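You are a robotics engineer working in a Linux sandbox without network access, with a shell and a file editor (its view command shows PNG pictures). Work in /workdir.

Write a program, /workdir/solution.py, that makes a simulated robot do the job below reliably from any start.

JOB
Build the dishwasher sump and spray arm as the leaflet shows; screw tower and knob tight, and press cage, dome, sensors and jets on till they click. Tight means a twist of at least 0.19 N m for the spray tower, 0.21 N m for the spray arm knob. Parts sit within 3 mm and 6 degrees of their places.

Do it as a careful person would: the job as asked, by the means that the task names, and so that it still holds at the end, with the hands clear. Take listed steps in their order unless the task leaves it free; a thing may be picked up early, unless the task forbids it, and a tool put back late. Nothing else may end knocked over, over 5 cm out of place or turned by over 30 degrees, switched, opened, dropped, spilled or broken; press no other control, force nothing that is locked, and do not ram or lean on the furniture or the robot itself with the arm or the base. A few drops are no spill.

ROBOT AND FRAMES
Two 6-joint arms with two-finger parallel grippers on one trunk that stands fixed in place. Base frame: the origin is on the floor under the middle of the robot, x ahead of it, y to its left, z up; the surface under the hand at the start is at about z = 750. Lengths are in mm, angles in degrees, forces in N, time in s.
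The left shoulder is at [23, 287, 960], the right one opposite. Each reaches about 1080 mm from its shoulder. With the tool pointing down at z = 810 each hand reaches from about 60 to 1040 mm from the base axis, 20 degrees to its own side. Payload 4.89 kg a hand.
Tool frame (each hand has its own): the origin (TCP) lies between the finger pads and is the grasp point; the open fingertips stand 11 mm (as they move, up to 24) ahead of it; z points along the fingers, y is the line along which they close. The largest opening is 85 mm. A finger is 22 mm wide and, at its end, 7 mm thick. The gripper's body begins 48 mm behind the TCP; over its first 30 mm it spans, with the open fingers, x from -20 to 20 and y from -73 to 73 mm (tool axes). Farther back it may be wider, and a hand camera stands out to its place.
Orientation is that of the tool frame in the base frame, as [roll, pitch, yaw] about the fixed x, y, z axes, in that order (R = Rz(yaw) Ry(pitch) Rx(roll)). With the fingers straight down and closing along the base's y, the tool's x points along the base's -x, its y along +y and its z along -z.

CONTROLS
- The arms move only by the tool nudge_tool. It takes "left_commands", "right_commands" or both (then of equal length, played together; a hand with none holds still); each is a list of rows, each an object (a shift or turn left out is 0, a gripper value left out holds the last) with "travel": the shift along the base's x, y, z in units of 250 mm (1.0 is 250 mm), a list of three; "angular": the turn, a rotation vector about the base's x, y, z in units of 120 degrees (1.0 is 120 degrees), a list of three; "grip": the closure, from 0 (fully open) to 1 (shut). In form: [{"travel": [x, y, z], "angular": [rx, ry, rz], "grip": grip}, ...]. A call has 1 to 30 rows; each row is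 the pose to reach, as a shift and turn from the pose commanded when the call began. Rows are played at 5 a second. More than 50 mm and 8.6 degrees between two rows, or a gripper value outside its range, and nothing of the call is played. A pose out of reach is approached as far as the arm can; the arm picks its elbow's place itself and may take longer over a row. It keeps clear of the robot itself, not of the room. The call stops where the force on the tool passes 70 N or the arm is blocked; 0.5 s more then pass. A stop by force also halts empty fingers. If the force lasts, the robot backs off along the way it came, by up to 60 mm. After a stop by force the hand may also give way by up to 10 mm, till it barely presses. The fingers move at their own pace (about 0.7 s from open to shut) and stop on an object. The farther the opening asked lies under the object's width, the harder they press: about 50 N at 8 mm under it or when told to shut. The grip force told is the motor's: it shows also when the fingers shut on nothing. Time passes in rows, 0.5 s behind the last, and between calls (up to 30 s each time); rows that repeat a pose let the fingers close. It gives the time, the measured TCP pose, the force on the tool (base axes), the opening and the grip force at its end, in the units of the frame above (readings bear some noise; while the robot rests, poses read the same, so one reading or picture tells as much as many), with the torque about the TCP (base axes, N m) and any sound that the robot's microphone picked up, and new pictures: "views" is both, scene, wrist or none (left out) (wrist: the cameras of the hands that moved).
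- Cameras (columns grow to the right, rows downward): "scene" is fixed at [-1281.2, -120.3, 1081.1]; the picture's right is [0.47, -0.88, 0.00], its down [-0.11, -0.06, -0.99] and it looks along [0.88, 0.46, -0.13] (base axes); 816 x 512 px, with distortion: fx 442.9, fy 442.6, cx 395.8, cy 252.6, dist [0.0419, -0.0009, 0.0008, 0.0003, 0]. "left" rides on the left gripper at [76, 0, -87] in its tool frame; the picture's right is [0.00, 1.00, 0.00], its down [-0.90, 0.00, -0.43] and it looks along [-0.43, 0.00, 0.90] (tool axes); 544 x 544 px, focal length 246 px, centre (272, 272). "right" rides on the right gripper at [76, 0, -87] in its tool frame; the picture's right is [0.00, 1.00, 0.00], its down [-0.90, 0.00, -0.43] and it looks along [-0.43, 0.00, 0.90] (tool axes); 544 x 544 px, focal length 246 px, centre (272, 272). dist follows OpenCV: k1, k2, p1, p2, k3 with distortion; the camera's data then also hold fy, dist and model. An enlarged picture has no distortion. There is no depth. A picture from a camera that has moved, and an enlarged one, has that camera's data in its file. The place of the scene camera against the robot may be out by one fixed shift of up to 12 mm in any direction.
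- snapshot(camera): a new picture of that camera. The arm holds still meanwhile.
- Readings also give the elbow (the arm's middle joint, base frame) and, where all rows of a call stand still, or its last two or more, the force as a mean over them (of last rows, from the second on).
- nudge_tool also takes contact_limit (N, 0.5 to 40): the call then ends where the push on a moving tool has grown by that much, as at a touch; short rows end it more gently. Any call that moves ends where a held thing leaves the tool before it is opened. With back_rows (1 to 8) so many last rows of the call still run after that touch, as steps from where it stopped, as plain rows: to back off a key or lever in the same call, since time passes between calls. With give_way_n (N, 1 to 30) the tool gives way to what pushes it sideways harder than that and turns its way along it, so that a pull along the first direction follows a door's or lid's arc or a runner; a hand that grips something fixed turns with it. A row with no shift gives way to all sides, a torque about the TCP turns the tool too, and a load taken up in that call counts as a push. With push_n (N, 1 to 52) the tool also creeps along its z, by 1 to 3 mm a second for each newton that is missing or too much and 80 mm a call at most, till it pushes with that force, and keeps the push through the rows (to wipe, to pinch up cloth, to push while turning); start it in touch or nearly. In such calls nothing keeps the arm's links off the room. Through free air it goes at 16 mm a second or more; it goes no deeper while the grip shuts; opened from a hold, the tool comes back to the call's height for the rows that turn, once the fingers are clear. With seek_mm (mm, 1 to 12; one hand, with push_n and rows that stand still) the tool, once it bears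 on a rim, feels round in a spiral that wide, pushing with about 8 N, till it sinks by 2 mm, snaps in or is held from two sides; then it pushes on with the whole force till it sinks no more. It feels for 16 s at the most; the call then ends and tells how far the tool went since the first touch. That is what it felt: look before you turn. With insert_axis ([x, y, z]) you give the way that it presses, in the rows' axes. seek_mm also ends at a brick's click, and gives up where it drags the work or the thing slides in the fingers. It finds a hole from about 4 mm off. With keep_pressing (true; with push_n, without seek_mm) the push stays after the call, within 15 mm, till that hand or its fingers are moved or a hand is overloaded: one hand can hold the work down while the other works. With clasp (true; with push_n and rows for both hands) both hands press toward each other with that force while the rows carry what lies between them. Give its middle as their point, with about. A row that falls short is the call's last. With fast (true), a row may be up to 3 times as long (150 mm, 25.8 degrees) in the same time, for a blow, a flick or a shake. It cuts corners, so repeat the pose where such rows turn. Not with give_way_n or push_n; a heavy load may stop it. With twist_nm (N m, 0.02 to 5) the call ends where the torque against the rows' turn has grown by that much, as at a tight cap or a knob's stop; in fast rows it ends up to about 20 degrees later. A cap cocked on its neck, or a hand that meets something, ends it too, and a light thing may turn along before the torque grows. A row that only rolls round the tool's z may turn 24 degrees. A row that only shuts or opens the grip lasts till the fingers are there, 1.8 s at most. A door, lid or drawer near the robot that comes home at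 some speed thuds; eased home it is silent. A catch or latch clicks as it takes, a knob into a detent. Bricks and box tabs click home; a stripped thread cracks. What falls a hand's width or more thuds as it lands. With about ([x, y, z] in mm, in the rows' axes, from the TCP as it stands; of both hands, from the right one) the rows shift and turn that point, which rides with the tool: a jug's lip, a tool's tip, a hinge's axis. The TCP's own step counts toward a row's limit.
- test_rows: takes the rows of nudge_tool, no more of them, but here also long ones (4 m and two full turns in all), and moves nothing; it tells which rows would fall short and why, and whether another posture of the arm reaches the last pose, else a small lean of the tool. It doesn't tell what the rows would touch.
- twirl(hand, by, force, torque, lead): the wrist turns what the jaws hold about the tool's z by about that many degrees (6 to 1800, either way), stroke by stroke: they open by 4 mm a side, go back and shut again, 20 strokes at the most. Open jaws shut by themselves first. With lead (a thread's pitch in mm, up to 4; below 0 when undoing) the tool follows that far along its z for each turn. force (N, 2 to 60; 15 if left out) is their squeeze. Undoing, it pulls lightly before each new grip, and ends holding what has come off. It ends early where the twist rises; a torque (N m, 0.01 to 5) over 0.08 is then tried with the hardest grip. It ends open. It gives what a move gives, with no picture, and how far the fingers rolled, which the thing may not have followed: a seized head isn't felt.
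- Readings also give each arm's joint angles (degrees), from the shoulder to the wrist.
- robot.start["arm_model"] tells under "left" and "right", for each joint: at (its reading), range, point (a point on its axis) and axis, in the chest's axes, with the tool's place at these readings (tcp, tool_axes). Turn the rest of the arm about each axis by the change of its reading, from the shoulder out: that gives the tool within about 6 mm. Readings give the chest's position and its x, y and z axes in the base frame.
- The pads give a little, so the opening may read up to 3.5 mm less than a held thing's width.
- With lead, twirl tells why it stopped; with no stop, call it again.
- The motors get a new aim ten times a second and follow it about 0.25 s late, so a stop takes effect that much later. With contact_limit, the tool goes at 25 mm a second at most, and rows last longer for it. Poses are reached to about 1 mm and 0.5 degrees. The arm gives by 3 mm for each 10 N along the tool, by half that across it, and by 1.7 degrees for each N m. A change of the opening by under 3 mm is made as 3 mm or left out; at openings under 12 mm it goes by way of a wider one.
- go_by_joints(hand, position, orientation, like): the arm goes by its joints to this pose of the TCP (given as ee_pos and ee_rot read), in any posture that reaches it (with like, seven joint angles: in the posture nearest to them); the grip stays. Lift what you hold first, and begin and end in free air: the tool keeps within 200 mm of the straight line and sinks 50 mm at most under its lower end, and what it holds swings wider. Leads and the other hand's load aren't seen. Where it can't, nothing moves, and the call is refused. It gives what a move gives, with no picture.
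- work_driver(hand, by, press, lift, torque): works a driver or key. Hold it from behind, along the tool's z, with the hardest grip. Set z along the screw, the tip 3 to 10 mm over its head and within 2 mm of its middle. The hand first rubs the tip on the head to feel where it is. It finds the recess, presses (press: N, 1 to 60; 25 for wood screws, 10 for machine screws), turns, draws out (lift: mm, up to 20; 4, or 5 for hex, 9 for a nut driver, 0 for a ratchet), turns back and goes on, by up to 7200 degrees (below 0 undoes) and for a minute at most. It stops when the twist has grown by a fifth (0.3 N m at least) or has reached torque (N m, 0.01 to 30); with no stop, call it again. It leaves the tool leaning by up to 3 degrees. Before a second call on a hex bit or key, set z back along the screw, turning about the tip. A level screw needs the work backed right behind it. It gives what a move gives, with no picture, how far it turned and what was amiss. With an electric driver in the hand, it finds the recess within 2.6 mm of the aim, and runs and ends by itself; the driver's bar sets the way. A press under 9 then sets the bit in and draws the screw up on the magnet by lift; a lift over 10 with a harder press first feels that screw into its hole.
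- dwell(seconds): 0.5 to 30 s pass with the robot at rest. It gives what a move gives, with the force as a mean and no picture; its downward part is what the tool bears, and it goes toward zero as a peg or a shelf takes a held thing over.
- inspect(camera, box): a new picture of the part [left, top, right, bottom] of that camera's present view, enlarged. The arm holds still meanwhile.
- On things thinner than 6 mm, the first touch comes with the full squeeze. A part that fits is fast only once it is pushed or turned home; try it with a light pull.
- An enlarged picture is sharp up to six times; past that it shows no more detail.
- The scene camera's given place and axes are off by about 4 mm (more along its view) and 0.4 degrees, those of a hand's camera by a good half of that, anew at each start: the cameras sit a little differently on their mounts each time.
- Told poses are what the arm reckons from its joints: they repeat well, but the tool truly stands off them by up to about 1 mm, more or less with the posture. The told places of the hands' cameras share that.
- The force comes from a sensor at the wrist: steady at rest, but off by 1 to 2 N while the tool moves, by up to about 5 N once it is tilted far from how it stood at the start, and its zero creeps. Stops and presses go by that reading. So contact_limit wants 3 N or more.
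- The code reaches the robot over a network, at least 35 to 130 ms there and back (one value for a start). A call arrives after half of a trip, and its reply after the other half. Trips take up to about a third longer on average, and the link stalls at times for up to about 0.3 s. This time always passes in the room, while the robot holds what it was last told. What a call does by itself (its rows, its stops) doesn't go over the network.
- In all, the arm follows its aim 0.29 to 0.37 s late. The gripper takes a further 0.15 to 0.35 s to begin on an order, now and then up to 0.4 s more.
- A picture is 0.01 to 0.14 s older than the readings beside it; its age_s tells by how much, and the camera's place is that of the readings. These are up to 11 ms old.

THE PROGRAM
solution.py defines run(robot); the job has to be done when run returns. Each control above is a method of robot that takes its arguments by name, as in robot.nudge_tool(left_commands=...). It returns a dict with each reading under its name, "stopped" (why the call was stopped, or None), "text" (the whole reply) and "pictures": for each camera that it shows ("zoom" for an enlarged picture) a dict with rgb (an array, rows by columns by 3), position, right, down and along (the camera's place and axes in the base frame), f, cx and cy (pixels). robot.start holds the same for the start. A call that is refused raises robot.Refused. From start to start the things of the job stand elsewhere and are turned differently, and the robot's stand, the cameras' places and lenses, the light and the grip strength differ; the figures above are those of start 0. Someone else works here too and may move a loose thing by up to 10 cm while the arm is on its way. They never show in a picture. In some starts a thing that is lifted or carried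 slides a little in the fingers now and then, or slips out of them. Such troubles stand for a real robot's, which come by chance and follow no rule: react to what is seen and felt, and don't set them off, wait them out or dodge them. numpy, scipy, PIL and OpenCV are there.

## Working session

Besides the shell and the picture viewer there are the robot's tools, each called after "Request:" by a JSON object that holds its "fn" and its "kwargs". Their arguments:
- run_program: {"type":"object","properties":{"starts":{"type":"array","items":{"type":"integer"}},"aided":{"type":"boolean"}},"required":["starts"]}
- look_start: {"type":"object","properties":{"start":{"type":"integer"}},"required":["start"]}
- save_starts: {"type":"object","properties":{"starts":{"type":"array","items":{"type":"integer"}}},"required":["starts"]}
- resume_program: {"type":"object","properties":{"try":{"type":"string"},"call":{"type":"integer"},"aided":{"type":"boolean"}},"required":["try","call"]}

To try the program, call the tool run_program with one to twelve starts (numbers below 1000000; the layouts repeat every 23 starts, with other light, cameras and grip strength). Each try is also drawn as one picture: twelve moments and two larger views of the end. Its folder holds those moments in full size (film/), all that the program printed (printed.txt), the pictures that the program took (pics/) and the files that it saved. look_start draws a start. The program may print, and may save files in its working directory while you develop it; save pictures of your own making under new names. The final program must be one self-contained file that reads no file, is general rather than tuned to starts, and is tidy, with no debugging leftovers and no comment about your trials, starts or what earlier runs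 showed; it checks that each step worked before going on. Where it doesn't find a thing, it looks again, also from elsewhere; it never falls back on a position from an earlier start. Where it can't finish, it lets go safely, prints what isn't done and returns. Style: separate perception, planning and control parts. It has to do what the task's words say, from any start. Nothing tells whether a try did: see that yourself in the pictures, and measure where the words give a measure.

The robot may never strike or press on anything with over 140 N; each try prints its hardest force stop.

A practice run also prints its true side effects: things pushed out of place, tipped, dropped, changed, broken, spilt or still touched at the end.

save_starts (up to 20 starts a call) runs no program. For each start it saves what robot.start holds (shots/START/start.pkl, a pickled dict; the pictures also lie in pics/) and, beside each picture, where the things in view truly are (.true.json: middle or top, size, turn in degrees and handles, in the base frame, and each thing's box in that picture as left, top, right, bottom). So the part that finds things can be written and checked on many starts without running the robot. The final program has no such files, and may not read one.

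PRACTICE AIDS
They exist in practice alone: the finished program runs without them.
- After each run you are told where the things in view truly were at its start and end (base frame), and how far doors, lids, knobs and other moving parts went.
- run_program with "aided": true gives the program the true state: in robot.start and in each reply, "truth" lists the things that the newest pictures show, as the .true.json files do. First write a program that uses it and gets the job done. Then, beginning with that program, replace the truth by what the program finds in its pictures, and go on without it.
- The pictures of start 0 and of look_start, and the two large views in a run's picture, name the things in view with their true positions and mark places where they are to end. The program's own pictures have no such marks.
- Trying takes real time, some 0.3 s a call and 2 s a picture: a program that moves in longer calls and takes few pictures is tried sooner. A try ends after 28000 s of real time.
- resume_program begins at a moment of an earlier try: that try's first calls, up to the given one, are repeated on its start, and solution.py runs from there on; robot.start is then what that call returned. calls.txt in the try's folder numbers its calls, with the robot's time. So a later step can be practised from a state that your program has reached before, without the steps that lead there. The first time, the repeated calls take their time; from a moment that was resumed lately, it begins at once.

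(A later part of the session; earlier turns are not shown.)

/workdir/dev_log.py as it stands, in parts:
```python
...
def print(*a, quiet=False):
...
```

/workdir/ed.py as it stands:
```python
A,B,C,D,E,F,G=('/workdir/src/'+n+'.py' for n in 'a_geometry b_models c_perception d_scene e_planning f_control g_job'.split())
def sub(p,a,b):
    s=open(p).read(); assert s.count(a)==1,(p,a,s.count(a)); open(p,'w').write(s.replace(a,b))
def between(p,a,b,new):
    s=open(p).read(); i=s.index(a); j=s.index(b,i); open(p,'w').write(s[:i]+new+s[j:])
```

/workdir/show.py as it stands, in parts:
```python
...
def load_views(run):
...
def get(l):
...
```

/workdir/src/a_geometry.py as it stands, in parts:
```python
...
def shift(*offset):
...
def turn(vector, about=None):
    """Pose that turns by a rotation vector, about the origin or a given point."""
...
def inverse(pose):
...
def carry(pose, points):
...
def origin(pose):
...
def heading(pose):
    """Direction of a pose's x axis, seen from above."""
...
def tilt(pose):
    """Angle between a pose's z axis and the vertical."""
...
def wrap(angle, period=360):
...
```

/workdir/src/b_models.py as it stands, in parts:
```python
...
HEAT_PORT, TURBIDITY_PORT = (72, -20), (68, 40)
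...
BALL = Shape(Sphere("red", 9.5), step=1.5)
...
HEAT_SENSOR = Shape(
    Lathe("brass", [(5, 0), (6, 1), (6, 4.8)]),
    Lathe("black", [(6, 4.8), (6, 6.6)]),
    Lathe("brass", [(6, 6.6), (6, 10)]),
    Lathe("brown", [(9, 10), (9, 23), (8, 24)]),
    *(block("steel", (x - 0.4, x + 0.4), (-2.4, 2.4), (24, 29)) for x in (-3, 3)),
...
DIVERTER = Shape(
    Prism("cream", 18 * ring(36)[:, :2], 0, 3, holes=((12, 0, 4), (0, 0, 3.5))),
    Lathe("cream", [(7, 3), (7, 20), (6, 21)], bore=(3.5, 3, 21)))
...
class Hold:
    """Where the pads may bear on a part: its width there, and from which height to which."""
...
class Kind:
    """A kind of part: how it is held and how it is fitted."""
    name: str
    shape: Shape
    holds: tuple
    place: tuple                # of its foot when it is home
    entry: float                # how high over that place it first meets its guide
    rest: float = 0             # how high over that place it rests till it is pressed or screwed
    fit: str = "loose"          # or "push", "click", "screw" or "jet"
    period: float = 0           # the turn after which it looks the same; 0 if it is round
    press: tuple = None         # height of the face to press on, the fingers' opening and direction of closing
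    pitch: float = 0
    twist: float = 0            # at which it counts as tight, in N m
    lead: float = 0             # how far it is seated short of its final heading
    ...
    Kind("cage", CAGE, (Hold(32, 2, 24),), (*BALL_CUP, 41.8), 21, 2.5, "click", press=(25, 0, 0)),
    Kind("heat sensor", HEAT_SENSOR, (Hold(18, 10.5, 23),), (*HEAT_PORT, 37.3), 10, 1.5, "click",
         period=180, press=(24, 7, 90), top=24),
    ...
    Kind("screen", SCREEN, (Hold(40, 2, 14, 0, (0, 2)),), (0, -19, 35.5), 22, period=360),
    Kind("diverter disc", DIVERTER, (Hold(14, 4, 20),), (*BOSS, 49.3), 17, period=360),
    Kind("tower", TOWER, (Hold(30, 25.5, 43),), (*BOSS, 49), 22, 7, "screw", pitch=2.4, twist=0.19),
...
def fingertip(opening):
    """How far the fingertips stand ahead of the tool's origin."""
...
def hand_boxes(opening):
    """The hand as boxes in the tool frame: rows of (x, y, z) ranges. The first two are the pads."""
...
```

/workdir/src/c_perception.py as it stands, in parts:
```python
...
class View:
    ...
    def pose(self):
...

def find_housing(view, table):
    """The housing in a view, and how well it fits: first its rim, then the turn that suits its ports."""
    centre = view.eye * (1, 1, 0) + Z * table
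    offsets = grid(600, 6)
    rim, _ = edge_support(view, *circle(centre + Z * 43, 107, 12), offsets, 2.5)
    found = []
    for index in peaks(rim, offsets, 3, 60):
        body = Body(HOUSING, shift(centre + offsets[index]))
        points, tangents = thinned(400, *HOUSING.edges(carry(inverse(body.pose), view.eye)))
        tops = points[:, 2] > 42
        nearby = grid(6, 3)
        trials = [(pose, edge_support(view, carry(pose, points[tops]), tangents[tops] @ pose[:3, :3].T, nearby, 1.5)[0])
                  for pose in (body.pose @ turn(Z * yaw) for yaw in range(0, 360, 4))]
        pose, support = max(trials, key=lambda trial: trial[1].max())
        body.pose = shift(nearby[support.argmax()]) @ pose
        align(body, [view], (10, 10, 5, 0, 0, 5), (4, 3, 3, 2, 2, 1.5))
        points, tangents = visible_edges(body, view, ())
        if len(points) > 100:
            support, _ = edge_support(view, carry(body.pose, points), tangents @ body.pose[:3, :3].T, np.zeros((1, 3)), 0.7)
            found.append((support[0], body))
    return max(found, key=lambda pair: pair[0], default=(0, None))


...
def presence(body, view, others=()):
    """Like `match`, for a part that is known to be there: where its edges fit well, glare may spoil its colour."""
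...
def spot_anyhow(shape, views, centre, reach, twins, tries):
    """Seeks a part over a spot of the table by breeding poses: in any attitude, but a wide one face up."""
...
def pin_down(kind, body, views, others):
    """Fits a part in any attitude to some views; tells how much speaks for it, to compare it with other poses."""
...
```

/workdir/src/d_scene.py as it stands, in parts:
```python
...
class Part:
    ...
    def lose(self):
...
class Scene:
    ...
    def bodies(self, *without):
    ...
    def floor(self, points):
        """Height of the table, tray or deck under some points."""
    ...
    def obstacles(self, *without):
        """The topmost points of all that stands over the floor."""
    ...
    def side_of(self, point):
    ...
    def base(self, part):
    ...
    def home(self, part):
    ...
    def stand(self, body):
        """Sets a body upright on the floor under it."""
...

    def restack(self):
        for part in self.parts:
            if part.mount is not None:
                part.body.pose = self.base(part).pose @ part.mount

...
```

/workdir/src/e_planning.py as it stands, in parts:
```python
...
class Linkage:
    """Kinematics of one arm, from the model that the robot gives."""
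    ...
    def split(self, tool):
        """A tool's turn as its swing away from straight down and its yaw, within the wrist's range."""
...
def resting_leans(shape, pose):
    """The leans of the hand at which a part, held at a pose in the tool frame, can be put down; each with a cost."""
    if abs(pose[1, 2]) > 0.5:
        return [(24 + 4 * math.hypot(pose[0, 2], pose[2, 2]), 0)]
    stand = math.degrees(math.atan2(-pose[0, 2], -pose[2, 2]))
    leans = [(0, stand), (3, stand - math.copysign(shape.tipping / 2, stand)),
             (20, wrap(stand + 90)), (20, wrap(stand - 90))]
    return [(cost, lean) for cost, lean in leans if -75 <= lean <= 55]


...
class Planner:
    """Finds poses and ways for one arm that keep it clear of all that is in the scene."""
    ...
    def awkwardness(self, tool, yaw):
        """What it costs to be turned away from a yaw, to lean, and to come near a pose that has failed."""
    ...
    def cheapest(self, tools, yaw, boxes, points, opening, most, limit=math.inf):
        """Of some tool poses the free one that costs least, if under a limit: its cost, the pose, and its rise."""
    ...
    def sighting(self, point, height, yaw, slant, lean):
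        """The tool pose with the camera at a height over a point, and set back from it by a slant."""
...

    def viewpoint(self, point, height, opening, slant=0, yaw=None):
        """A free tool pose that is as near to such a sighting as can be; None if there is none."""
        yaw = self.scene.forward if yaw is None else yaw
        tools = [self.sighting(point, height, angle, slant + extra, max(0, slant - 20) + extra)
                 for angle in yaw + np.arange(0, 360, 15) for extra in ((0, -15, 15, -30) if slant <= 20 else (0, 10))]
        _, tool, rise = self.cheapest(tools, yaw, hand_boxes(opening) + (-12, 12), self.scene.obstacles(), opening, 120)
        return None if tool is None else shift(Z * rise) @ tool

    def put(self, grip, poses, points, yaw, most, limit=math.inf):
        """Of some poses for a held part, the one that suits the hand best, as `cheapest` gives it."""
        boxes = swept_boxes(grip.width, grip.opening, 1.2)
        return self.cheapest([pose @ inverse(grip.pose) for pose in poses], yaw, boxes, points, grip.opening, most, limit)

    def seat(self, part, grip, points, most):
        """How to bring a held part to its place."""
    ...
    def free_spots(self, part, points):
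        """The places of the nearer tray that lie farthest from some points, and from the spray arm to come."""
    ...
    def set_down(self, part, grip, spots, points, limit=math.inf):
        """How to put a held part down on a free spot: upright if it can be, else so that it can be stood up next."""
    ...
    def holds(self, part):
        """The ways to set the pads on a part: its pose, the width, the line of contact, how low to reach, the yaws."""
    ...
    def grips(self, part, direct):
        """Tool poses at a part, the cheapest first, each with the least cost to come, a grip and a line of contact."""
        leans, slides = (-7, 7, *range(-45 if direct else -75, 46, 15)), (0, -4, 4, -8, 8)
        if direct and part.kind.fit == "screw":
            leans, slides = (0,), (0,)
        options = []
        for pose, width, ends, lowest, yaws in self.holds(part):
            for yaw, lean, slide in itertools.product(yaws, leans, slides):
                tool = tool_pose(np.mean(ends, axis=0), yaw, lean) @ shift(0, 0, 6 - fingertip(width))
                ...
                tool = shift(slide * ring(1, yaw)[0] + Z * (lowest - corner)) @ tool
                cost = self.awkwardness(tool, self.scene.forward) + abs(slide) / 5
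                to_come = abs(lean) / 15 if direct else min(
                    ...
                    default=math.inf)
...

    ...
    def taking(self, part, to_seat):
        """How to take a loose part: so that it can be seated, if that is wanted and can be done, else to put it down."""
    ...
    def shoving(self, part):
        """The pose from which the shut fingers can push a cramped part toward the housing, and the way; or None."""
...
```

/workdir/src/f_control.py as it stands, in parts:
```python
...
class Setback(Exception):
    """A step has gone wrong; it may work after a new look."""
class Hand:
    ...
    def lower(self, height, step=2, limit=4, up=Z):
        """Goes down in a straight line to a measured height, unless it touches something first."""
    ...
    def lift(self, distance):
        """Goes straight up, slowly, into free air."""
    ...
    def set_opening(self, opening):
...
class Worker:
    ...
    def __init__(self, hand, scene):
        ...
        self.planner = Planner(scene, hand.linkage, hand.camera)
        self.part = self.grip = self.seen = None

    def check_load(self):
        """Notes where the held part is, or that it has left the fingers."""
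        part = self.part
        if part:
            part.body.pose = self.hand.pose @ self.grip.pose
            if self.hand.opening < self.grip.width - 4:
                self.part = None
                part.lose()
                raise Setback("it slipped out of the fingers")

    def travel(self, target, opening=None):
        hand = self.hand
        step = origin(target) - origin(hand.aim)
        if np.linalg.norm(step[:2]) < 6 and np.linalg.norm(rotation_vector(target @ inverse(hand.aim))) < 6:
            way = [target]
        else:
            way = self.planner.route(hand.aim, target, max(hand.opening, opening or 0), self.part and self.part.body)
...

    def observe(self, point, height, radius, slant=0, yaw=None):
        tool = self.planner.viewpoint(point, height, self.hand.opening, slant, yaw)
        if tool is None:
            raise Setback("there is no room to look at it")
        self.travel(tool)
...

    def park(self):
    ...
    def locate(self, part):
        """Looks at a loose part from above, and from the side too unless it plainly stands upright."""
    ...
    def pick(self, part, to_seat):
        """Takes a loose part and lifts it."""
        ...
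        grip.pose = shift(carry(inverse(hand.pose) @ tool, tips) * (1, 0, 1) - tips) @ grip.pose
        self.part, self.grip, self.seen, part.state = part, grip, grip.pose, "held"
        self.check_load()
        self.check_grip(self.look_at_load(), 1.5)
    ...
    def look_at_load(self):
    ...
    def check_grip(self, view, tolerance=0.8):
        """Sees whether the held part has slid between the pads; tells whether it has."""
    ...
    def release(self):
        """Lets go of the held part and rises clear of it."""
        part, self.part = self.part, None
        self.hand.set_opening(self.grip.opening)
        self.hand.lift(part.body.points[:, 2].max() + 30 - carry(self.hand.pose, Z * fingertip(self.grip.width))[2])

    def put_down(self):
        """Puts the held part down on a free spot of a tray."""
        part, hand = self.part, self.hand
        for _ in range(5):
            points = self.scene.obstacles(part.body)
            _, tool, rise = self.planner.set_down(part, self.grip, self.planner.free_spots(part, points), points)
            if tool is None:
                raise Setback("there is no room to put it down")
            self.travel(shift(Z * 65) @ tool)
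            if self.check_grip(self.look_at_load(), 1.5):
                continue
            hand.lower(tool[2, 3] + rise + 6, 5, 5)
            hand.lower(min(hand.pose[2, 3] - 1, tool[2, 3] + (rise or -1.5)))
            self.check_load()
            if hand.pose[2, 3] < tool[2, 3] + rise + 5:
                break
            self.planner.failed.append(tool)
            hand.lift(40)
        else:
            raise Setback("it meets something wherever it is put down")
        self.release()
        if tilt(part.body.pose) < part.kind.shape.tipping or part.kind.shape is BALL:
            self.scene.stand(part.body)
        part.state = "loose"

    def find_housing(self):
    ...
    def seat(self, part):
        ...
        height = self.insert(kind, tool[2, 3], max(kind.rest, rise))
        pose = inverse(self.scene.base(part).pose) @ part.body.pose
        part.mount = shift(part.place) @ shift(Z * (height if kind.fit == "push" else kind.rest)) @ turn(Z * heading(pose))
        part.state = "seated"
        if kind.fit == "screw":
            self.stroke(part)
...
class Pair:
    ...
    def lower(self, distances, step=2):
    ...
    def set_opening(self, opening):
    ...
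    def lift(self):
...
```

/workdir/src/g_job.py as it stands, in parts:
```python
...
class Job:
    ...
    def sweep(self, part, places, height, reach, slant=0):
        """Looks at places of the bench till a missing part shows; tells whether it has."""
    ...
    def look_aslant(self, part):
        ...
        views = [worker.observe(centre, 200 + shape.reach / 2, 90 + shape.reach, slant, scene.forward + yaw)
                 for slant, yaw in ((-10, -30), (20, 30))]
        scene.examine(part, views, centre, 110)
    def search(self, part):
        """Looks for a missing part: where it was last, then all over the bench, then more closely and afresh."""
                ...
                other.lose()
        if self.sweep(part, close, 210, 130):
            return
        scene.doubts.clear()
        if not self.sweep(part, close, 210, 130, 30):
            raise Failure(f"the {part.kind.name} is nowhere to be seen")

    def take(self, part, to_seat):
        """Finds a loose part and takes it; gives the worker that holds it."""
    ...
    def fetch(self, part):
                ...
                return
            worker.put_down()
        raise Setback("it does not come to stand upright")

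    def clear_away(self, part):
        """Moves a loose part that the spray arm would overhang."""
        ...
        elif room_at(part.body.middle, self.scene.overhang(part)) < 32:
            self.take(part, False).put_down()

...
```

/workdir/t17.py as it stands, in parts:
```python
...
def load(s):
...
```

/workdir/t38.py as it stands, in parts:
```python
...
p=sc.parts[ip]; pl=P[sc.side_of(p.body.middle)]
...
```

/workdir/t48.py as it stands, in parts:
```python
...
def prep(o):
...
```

View /workdir/tmp/o.png

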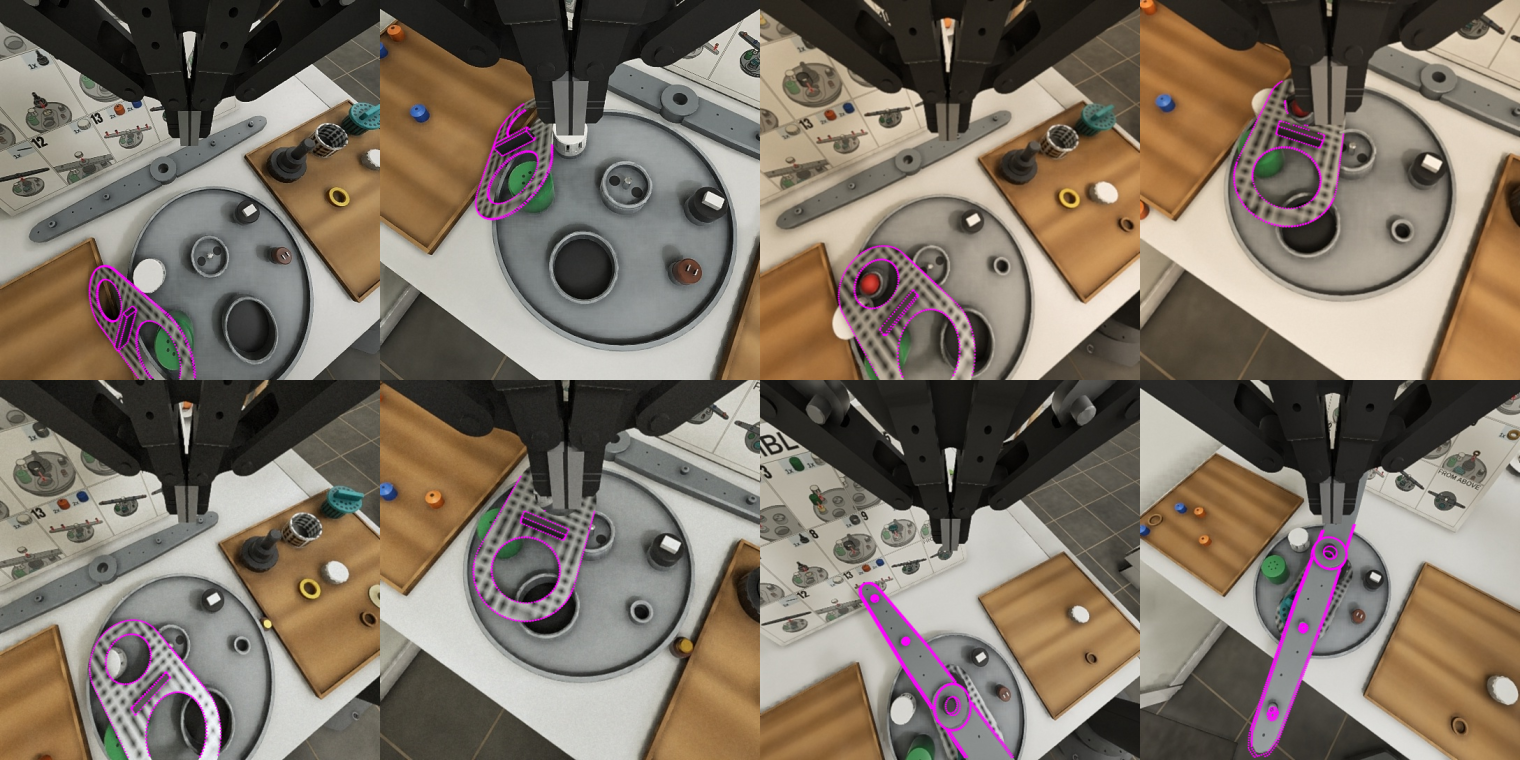

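```bash
cd /workdir; export OMP_NUM_THREADS=1 OPENBLAS_NUM_THREADS=1; python3 - <<'E'
from ed import *
between(E,'    def viewpoint(','    def put(','''    def viewpoint(self, point, height, radius, opening, slant=0, yaw=None):
        """A free tool pose that is as near to such a sighting as can be; None if there is none."""
        yaw = self.scene.forward if yaw is None else yaw
        lean = slant - np.clip(34 - math.degrees(math.atan2(radius, height)), 5, 20) if slant > 20 else 0
        tools = [self.sighting(point, height, angle, slant + extra, lean + extra)
                 for angle in yaw + np.arange(0, 360, 15) for extra in ((0, 10) if lean else (0, -15, 15, -30))]
        boxes = hand_boxes(opening) + (-12, 12)
        _, tool, rise = self.cheapest(tools, yaw, boxes, self.scene.obstacles(), opening, 120)
        return None if tool is None else shift(Z * rise) @ tool

''')
sub(F,"self.planner.viewpoint(point, height, self.hand.opening, slant, yaw)","self.planner.viewpoint(point, height, radius, self.hand.opening, slant, yaw)")
sub(G,"((-10, -30), (20, 30))","((0, -30), (28, 30))")
sub(F,"self.part = self.grip = self.seen = None","self.part = self.grip = self.seen = self.source = None")
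between(F,'    def check_load(','    def travel(','''    def check_load(self):
        """Notes where the held part is, or that it has left its place in the fingers."""
        part, opening = self.part, self.hand.opening
        if not part:
            return
        part.body.pose = self.hand.pose @ self.grip.pose
        if opening < 2:
            self.part = None
            part.lose()
            raise Setback("it slipped out of the fingers")
        if opening < self.grip.width - 4:
            self.grip.width = opening
            self.put_back()
            raise Setback("it shifted in the fingers")

''')
sub(F,'''        self.part, self.grip, self.seen, part.state = part, grip, grip.pose, "held"
''','''        self.part, self.grip, self.seen, self.source = part, grip, grip.pose, hand.pose
        part.state, part.astray = "held", False
''')
sub(F,'''        self.hand.set_opening(self.grip.opening)
        self.hand.lift(part.body.points[:, 2].max() + 30 - carry(self.hand.pose, Z * fingertip(self.grip.width))[2])
''','''        self.hand.set_opening(self.grip.opening)
        self.hand.lift(part.body.points[:, 2].max() + 30 - carry(self.hand.pose, Z * fingertip(self.grip.width))[2])

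    def put_back(self):
        """Lowers the held part where it came from, till it touches, and lets go."""
        part = self.part
        self.travel(shift(Z * 60) @ self.source)
        self.hand.lower(self.source[2, 3] - 1, 4, 5)
        part.body.pose = self.hand.pose @ self.grip.pose
        self.release()
        part.lose()
''')
between(F,'    def put_down(','    def find_housing(','''    def put_down(self):
        """Puts the held part down on a free spot of a tray, or else back."""
        part, hand = self.part, self.hand
        for _ in range(5):
            points = self.scene.obstacles(part.body)
            _, tool, rise = self.planner.set_down(part, self.grip, self.planner.free_spots(part, points), points)
            if tool is None or part.kind.shape.wide:
                break
            self.travel(shift(Z * 65) @ tool)
            if self.check_grip(self.look_at_load(), 1.5):
                continue
            hand.lower(tool[2, 3] + rise + 6, 5, 5)
            hand.lower(min(hand.pose[2, 3] - 1, tool[2, 3] + (rise or -1.5)))
            self.check_load()
            if hand.pose[2, 3] < tool[2, 3] + rise + 5:
                self.release()
                if tilt(part.body.pose) < part.kind.shape.tipping or part.kind.shape is BALL:
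                    self.scene.stand(part.body)
                part.state = "loose"
                return
            self.planner.failed.append(tool)
            hand.lift(40)
        self.put_back()

''')
sub(E,'''             (20, wrap(stand + 90)), (20, wrap(stand - 90))]''','''             (20, wrap(stand + 90)), (20, wrap(stand - 90)), (45, wrap(stand + 180))]''')
sub(B,'''Kind("diverter disc", DIVERTER, (Hold(14, 4, 20),),''','''Kind("diverter disc", DIVERTER, (Hold(14, 4, 20), Hold(36, 0, 3)),''')
E
cat > t49.py <<'E'
from t48 import *
P=pickle.load(open('tmp/pairs.pkl','rb')); o=P[84]; vs,sc,p=prep(o); others=sc.bodies(p.body)
b=spot_anyhow(p.kind.shape,vs,np.array([*o['c'][:2],sc.table]),25,[],3)[0]; pin_down(p.kind,b,vs,others); print(origin(b.pose),tilt(b.pose),sc.floor(origin(b.pose)),[presence(b,v,others) for v in vs],o['true'],carry(inverse(sc.frame),b.middle))
E
timeout 100 python3 t49.py; grep -n "viewpoint(" src/*.py t17.py | head
```

```text
[723.91 238.09 757.42] 10.584117628191494 758.5837565427568 [0.7538267691633939, 0.6706029731665896] {'name': 'float dome', 'centre': [719.0, 238.0, 775.0], 'size': [37.0, 37.0, 35.0], 'yaw': 15.0, 'tilt': 0, 'foot_top_z': [758.0, 793.0]} [-210.52  -58.95   24.01]
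src/e_planning.py:206:    def viewpoint(self, point, height, radius, opening, slant=0, yaw=None):
src/f_control.py:134:        tool = self.planner.viewpoint(point, height, radius, self.hand.opening, slant, yaw)
t17.py:19:        v=pl.viewpoint(p.body.middle,200,50); r=seat and p.upright and pl.best_grip(p,True) or pl.best_grip(p,False); t=time.time()-t0
```

```bash
cd /workdir; export OMP_NUM_THREADS=1 OPENBLAS_NUM_THREADS=1; python3 - <<'E'
from ed import *
sub(F,"            if tool is None or part.kind.shape.wide:\n","            if tool is None:\n")
sub(F,'''            hand.lift(40)
        self.put_back()
''','''            hand.lift(40)
        self.put_back()
        raise Setback("there is no room to put it down")
''')
sub(G,'''                    worker.put_down()
                worker.park()''','''                    worker.put_back()
                worker.park()''')
between(G,'    def take(self, part, to_seat):','    def clear_away(','''    def find(self, part):
        """Finds a loose part and looks at it closely; gives the worker that is at it."""
        if not part.body:
            self.search(part)
        worker = self.worker(self.scene.side_of(part.body.middle))
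        worker.locate(part)
        return worker

    def fetch(self, part):
        """Takes a loose part so that it can be seated, putting it down in between as often as that needs."""
        for _ in range(4):
            worker = self.find(part)
            if self.scene.has_fallen_home(part):
                self.scene.set_seated(part, part.kind.rest)
                return
            worker.pick(part, True)
            if worker.grip.direct:
                return
            worker.put_down()
        raise Setback("it does not come to stand upright")

''')
sub(G,'''            self.take(part, False).put_down()''','''            worker = self.find(part)
            worker.pick(part, False)
            worker.put_down()''')
sub(F,'''        pose = inverse(self.scene.base(part).pose) @ part.body.pose
        part.mount = shift(part.place) @ shift(Z * (height if kind.fit == "push" else kind.rest)) @ turn(Z * heading(pose))
        part.state = "seated"
''','''        self.scene.set_seated(part, height if kind.fit == "push" else kind.rest)
''')
sub(D,'''    def restack(self):''','''    def has_fallen_home(self, part):
        """Whether a loose part that needs no heading has come to rest on its own seat."""
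        kind, offset = part.kind, inverse(self.home(part)) @ part.body.pose
        miss = carry(offset, kind.shape.middle) - kind.shape.middle - Z * kind.rest
        if part is self.arm:
            return np.linalg.norm(miss) < 7 and tilt(offset) < 20
        return not kind.period and np.linalg.norm(miss) < 2.5 and tilt(offset) < 5

    def set_seated(self, part, height):
        """Notes that a part sits at a height over its place."""
        spin = heading(inverse(self.base(part).pose) @ part.body.pose)
        part.state, part.mount = "seated", shift(part.place) @ shift(Z * height) @ turn(Z * spin)
        self.restack()

    def restack(self):''')
sub(F,'''        self.release()
        self.scene.restack()
''','''        self.release()
''')
sub(G,'''        if self.sweep(part, close, 210, 130):
            return
        scene.doubts.clear()
        if not self.sweep(part, close, 210, 130, 30):''','''        height = 200 + part.kind.shape.reach / 2
        if self.sweep(part, close, height, 130):
            return
        scene.doubts.clear()
        if not self.sweep(part, close, height, 130, 30):''')
E
sed -n '/def seat(self, part):/,/def check_seat/p' src/f_control.py; cat t38.py; cat > t51.py <<'E'
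"""t51.py run n partindex: plan for a part as the logged scene had it"""
from show import *
from e_planning import *
import e_planning,time
e_planning.note=lambda *a:print('  ',*a)
def planner(run,n,side=None):
    l=load_views(run)[n]; v,sc=get(l); side=side or l['side']; st=pickle.load(open(glob.glob(f'runs/{run}*/start.pkl')[0],'rb'))
    chest=shift(st['chest position']); chest[:3,:3]=np.array(st['chest axes']).T; sc.back=l['state']['back']
    return sc,Planner(sc,Linkage(st['arm_model'][side],chest),v.camera)
if __name__=='__main__':
  for a in sys.argv[1:]:
    r,n,i=a.split(':'); sc,pl=planner(r if '_' in r else '037_start'+r,int(n)); p=sc.parts[int(i)]; t0=time.time()
    print(a,p.kind.name,carry(inverse(sc.frame),p.body.middle).round(),round(tilt(p.body.pose))); g=pl.taking(p,True)
    print('  shove',None if g else pl.shoving(p) is not None,'%.0fs'%(time.time()-t0))
E
timeout 400 python3 t51.py 141:115:7 154:66:4 142:91:7 144:146:11
```

```text
    def seat(self, part):
        """Puts the held part into its place and lets go."""
        kind = part.kind
        tool, rise = self.approach(part)
        height = self.insert(kind, tool[2, 3], max(kind.rest, rise))
        self.scene.set_seated(part, height if kind.fit == "push" else kind.rest)
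        if kind.fit == "screw":
            self.stroke(part)
        self.release()

    def check_seat(self, part):
from show import *
from e_planning import *
import e_planning,time
e_planning.note=lambda *a: print(a)
np.set_printoptions(precision=1,suppress=True,linewidth=200)
run,n,ip=sys.argv[1],int(sys.argv[2]),int(sys.argv[3])
V=load_views(run); v,sc=get(V[n])
S=pickle.load(open(glob.glob(f'runs/{run}*/start.pkl')[0],'rb')); chest=shift(S['chest position']); chest[:3,:3]=np.array(S['chest axes']).T
P={k:Planner(sc,Linkage(S['arm_model'][k],chest),nominal()) for k in SIDES}
p=sc.parts[ip]; pl=P[sc.side_of(p.body.middle)]
print('fwd',sc.forward,'part',carry(inverse(sc.frame),p.body.middle),'wall',origin(inverse(sc.frame)@sc.wall),heading(inverse(sc.frame)@sc.wall))
pts=sc.obstacles(p.body); seen=set()
for cost,to_come,tool,ends,grip in pl.grips(p,False):
    if abs(grip.opening-grip.width-5)>0.1: continue
    lean,yaw=pl.linkage.split(tool); L=round(lean@-ring(1,yaw+90)[0]); key=(round(yaw),L)
    if key in seen: continue
    seen.add(key)
    boxes = swept_boxes(grip.width, grip.opening, 2.5)
    r1,r2=pl.rise(tool, boxes, pts), pl.rise(tool, boxes, carry(tool @ grip.pose, p.kind.solid))
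    t2,g2=grip.raised(tool,max(r1,r2))
    w=weakness(t2,grip.width,ends); j=pl.linkage.reach(t2)
    if w<99 and pl.wall_gap(t2,grip.opening)>-10: print(key,'cost %.1f rise %.1f %.1f weak %.1f'%(cost,r1,r2,w),'gap %.0f'%pl.wall_gap(t2,grip.opening),j is not None and round(pl.wall_gap(t2,grip.opening,j)))
141:115:7 diverter disc [104. -41.  11.] 120
   grip diverter disc 24.705069308483914 (48, 20.774221901198338, np.float64(7.000000000000024), array([-7.04, -0.  , 19.68]))
  shove None 1s
154:66:4 heat sensor [121. -20.   9.] 180
   grip heat sensor inf None
  shove False 9s
142:91:7 diverter disc [93.  1. 46.] 121
   grip diverter disc 23.30863774274455 (48, -83.72386624337085, np.float64(0.0), array([-2.71, -0.  , 16.19]))
  shove None 1s
144:146:11 bearing ring [48.  1. 39.] 0
   grip bearing ring inf None
   grip bearing ring inf None
  shove False 22s
```

```bash
cd /workdir; export OMP_NUM_THREADS=1 OPENBLAS_NUM_THREADS=1; timeout 200 python3 t38.py 037_start154 66 4 | head -30; cat > t49.py <<'E'
from t51 import *
sc,pl=planner('037_start154',66); p=sc.parts[4]
print(carry(inverse(sc.trays['right'].pose),p.body.middle), carry(inverse(sc.housing.pose),p.body.middle), p.body.points[:,2].min()-sc.table)
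E
timeout 100 python3 t49.py
```

```text
fwd -44.064877757151635 part [120.8 -20.4   8.7] wall [-432.4    7.5    0. ] -1.0000000000000075
[-136.32  -18.42    8.75] [121.82 -20.22   8.75] -5.764444215513095
```

```bash
cd /workdir; export OMP_NUM_THREADS=1 OPENBLAS_NUM_THREADS=1; python3 - <<'E'
from ed import *
sub(B,'''Kind("heat sensor", HEAT_SENSOR, (Hold(18, 10.5, 23),), (*HEAT_PORT, 37.3), 10, 1.5, "click",''','''Kind("heat sensor", HEAT_SENSOR, (Hold(18, 10.5, 23), Hold(12, 1, 9)), (*HEAT_PORT, 37.3), 10, 1.5, "click",''')
sub(E,'''        options = []
        for pose, width, ends, lowest, yaws in self.holds(part):''','''        options, makeshifts = [], [hold.width for hold in part.kind.holds[1:]]
        for pose, width, ends, lowest, yaws in self.holds(part):''')
sub(E,"cost = self.awkwardness(tool, self.scene.forward) + abs(slide) / 5","cost = self.awkwardness(tool, self.scene.forward) + abs(slide) / 5 + 8 * (width in makeshifts)")
sub(B,"    holds: tuple\n","    holds: tuple                # the best one first\n")
E
timeout 400 python3 t51.py 141:115:7 154:66:4 142:91:7 144:127:10; cat t17.py
```

```text
141:115:7 diverter disc [104. -41.  11.] 120
   grip diverter disc 32.705069308483914 (48, 20.774221901198338, np.float64(7.000000000000024), array([-7.04, -0.  , 19.68]))
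  shove None 4s
154:66:4 heat sensor [121. -20.   9.] 180
   grip heat sensor 53.926834134057074 (24, 30.93512224284835, np.float64(0.0), array([ 0.  , -0.  , 15.94]))
  shove None 15s
142:91:7 diverter disc [93.  1. 46.] 121
   grip diverter disc 31.30863774274455 (48, -83.72386624337085, np.float64(0.0), array([-2.71, -0.  , 16.19]))
  shove None 3s
from vis import *
from e_planning import *
import e_planning,time,sys
def load(s):
    D=pickle.load(open(f'tmp/scene{s}.pkl','rb')); sc=Scene(Body(HOUSING,D['H'])); sc.wall=D['wall']
    sc.trays={k:Body(TRAY,p) for k,p in D['trays'].items()}
    sc.holders=[Body(HOLDERS[k][0],p) for k,p in zip(('right','left'),D['holders'])]
    for p,q in zip(sc.parts,D['parts']): p.body=None if q is None else Body(p.kind.shape,q)
    if sc.arm.body: sc.back=max(sc.back,carry(inverse(sc.frame),sc.arm.body.middle)[1]+LEAFLET_GAP)
    S=pickle.load(open(f'shots/{s%23}/start.pkl','rb')); chest=shift(S['chest position']); chest[:3,:3]=np.array(S['chest axes']).T
    return sc,{k:Planner(sc,Linkage(S['arm_model'][k],chest),nominal()) for k in SIDES}
def desc(pl,T):
    lean,yaw=pl.linkage.split(T); return f'y{wrap(yaw-pl.scene.forward):.0f} l{lean@-ring(1,yaw+90)[0]:.0f}'
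def job(s,verbose=False):
    sc,P=load(s); out=[]; log=[]
    e_planning.note=lambda *a: (log.append(a),)
    def take(p,seat):
        pl=P[sc.side_of(p.body.middle)]; t0=time.time()
        v=pl.viewpoint(p.body.middle,200,50); r=seat and p.upright and pl.best_grip(p,True) or pl.best_grip(p,False); t=time.time()-t0
        if not r:
            q=pl.shoving(p); out.append(f'{s} {p.kind.name} SHOVE '+(f'{desc(pl,q[0])} tip {(carry(q[0],Z*fingertip(0))-p.body.middle).round(1)} way {(q[1]@sc.frame[:3,:3]).round()}' if q else 'none'))
            if q: p.body.pose=shift(.9*q[1])@p.body.pose; return
        if not r or v is None: out.append(f'{s} {p.kind.name} NO PLAN view {v is not None} t{t:.0f} tilt {tilt(p.body.pose):.0f} at {carry(inverse(sc.frame),p.body.middle).round()}'); return True
        T,g=r; c=log[-1][2]; pts=sc.obstacles(p.body)
        _,U,rise=pl.seat(p,g,pts,5) if g.direct else pl.set_down(p,g,pl.free_spots(p,pts),pts)
        if verbose or c>8 or t>10 or not g.direct: out.append(f'{s} {p.kind.name[:6]} t{t:.0f} c{c:.0f} tilt{tilt(p.body.pose):.0f} {desc(pl,T)} p{(g.opening-g.width)/2:.0f} w{g.width:.0f} > {desc(pl,U)} r{rise:.1f} tilt{tilt(U@g.pose):.0f}')
        if g.direct: return True
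        p.body.pose=U@g.pose
        if tilt(p.body.pose)<20: p.body.pose=level(p.body.pose)
    for p in sc.parts:
        if p is sc.arm:
            for o in (sc.knob,*sc.jets):
                if o.body and np.hypot(*(sc.overhang(o)-o.body.middle)[:,:2].T).min()<32: take(o,False)
        for k in range(4):
            if not p.body: out.append(f'{s} {p.kind.name} missing'); break
            if take(p,True): break
        p.mount=shift(p.place)@turn(Z*p.kind.lead); p.state='done'; p.body=Body(p.kind.shape,sc.home(p))
        if p is sc.knob: sc.arm.mount=shift(sc.arm.place); sc.restack()
    return '\n'.join(out)
if __name__=='__main__':
    from multiprocessing import Pool
    cv2.setNumThreads(0)
    if len(sys.argv)==2: print(job(int(sys.argv[1]),True))
    else: print('\n'.join(x for x in Pool(2).map(job,list(map(int,sys.argv[1:])) or range(92,115),1) if x))Traceback (most recent call last):
  File "/workdir/t51.py", line 13, in <module>
    print(a,p.kind.name,carry(inverse(sc.frame),p.body.middle).round(),round(tilt(p.body.pose))); g=pl.taking(p,True)
                                                ^^^^^^^^^^^^^
AttributeError: 'NoneType' object has no attribute 'middle'
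```

```bash
cd /workdir; export OMP_NUM_THREADS=1 OPENBLAS_NUM_THREADS=1; sed -i 's/pl.viewpoint(p.body.middle,200,50)/pl.viewpoint(p.body.middle,200,110,50)/' t17.py; sed -i 's/^DROPS, WIDE = .*/DROPS, WIDE = 5, 0.4/' exp_drop.py; timeout 570 python3 t17.py 2>&1 | cut -c1-110 | grep -v "^[0-9]* \(orange\|blue j\|knob\) t[0-9] c[0-9] " | head -70; python3 build.py dev exp_drop.py; python3 -c "import solution"
```

```text
92 ball t2 c10 tilt0 y75 l15 p6 w19 > y0 l15 r3.5 tilt0
92 heat sensor missing
92 orange t2 c10 tilt0 y75 l30 p6 w17 > y90 l30 r0.0 tilt0
93 heat sensor missing
94 ball t1 c10 tilt0 y90 l7 p6 w19 > y0 l7 r2.4 tilt0
95 ball t1 c10 tilt0 y90 l15 p6 w19 > y0 l15 r3.5 tilt0
95 heat s t1 c27 tilt105 y-0 l0 p6 w27 > y90 l0 r0.0 tilt105
95 heat s t1 c9 tilt105 y150 l-60 p6 w18 > y0 l45 r0.0 tilt0
96 heat sensor missing
96 orange jet SHOVE y89 l15 tip [13.8 25.1 -2.9] way [60. -1.  0.]
97 heat s t1 c25 tilt95 y2 l0 p6 w26 > y-30 l0 r0.0 tilt95
97 heat s t1 c10 tilt95 y45 l45 p6 w18 > y90 l-50 r0.0 tilt0
98 ball t1 c9 tilt0 y90 l0 p6 w19 > y0 l0 r1.8 tilt0
98 heat s t2 c22 tilt92 y73 l0 p6 w18 > y150 l2 r0.0 tilt90
98 heat s t3 c10 tilt90 y-30 l30 p6 w18 > y120 l-60 r0.0 tilt0
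99 ball t3 c10 tilt0 y60 l15 p6 w19 > y0 l15 r3.5 tilt0
99 heat s t3 c21 tilt92 y-56 l0 p6 w18 > y30 l-2 r0.0 tilt90
99 heat s t1 c9 tilt90 y30 l30 p6 w18 > y150 l-60 r0.0 tilt0
100 ball t2 c13 tilt0 y-30 l-15 p2 w19 > y-30 l-15 r2.9 tilt0
100 heat s t1 c26 tilt92 y-5 l0 p6 w27 > y-60 l-0 r0.0 tilt92
100 heat s t1 c8 tilt92 y-0 l30 p6 w18 > y120 l-62 r0.0 tilt0
101 ball t2 c10 tilt0 y75 l15 p6 w19 > y0 l15 r3.5 tilt0
102 ball t1 c16 tilt0 y120 l15 p4 w19 > y0 l15 r2.5 tilt0
102 heat sensor missing
102 spray arm missing
103 ball t2 c14 tilt0 y30 l45 p6 w19 > y-30 l45 r2.7 tilt0
103 heat s t3 c23 tilt89 y53 l0 p6 w18 > y-60 l1 r0.0 tilt90
103 heat s t1 c9 tilt90 y-60 l30 p6 w18 > y90 l-60 r0.0 tilt0
103 tower t0 c12 tilt111 y76 l15 p6 w30 > y60 l-74 r0.0 tilt22
103 tower t0 c2 tilt22 y60 l0 p6 w30 > y0 l-22 r0.0 tilt0
103 spray arm missing
104 heat s t1 c26 tilt99 y-35 l0 p6 w26 > y-90 l-0 r0.0 tilt99
104 heat s t1 c10 tilt99 y-180 l45 p6 w18 > y-30 l-54 r0.0 tilt0
105 ball t1 c9 tilt0 y90 l0 p6 w19 > y0 l0 r1.8 tilt0
105 heat s t1 c25 tilt91 y-50 l0 p6 w24 > y30 l0 r0.0 tilt91
105 heat s t0 c8 tilt91 y120 l-60 p6 w18 > y0 l31 r0.0 tilt0
106 heat s t2 c11 tilt92 y21 l-45 p6 w18 > y-30 l47 r0.0 tilt0
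107 heat s t3 c10 tilt89 y63 l-30 p6 w18 > y0 l51 r0.1 tilt8
108 ball t1 c9 tilt0 y90 l0 p4 w19 > y0 l0 r1.8 tilt0
108 heat s t1 c9 tilt92 y-51 l30 p6 w18 > y150 l-62 r0.0 tilt0
109 ball t2 c11 tilt0 y90 l7 p6 w19 > y0 l7 r2.1 tilt0
109 heat s t1 c27 tilt115 y3 l0 p6 w27 > y-30 l0 r0.0 tilt115
109 heat s t3 c19 tilt115 y30 l45 p2 w18 > y120 l-62 r1.9 tilt8
110 heat s t1 c27 tilt91 y4 l0 p6 w27 > y0 l0 r0.0 tilt91
110 heat s t1 c9 tilt91 y60 l30 p6 w18 > y120 l-61 r0.0 tilt0
111 heat s t2 c20 tilt91 y39 l30 p4 w18 > y90 l-61 r0.0 tilt0
112 ball t2 c10 tilt0 y75 l7 p6 w19 > y-15 l7 r2.5 tilt0
112 heat s t3 c28 tilt114 y-78 l0 p6 w18 > y0 l24 r1.9 tilt90
112 heat s t2 c10 tilt90 y-180 l30 p6 w18 > y150 l-60 r0.0 tilt0
113 ball t2 c10 tilt0 y75 l15 p6 w19 > y-0 l15 r3.5 tilt0
113 heat s t7 c23 tilt87 y46 l0 p6 w18 > y30 l3 r0.0 tilt90
113 heat s t1 c9 tilt90 y30 l30 p6 w18 > y-60 l-60 r0.0 tilt0
113 blue j t1 c10 tilt0 y90 l30 p6 w17 > y90 l30 r0.0 tilt0
```

```bash
cd /workdir; python3 build.py dev exp_drop.py; python3 -c "import solution; print('ok')"; tail -2 solution.py
```

```text
ok
Job.TRIES = 6
DROPS, WIDE = 5, 0.4
```

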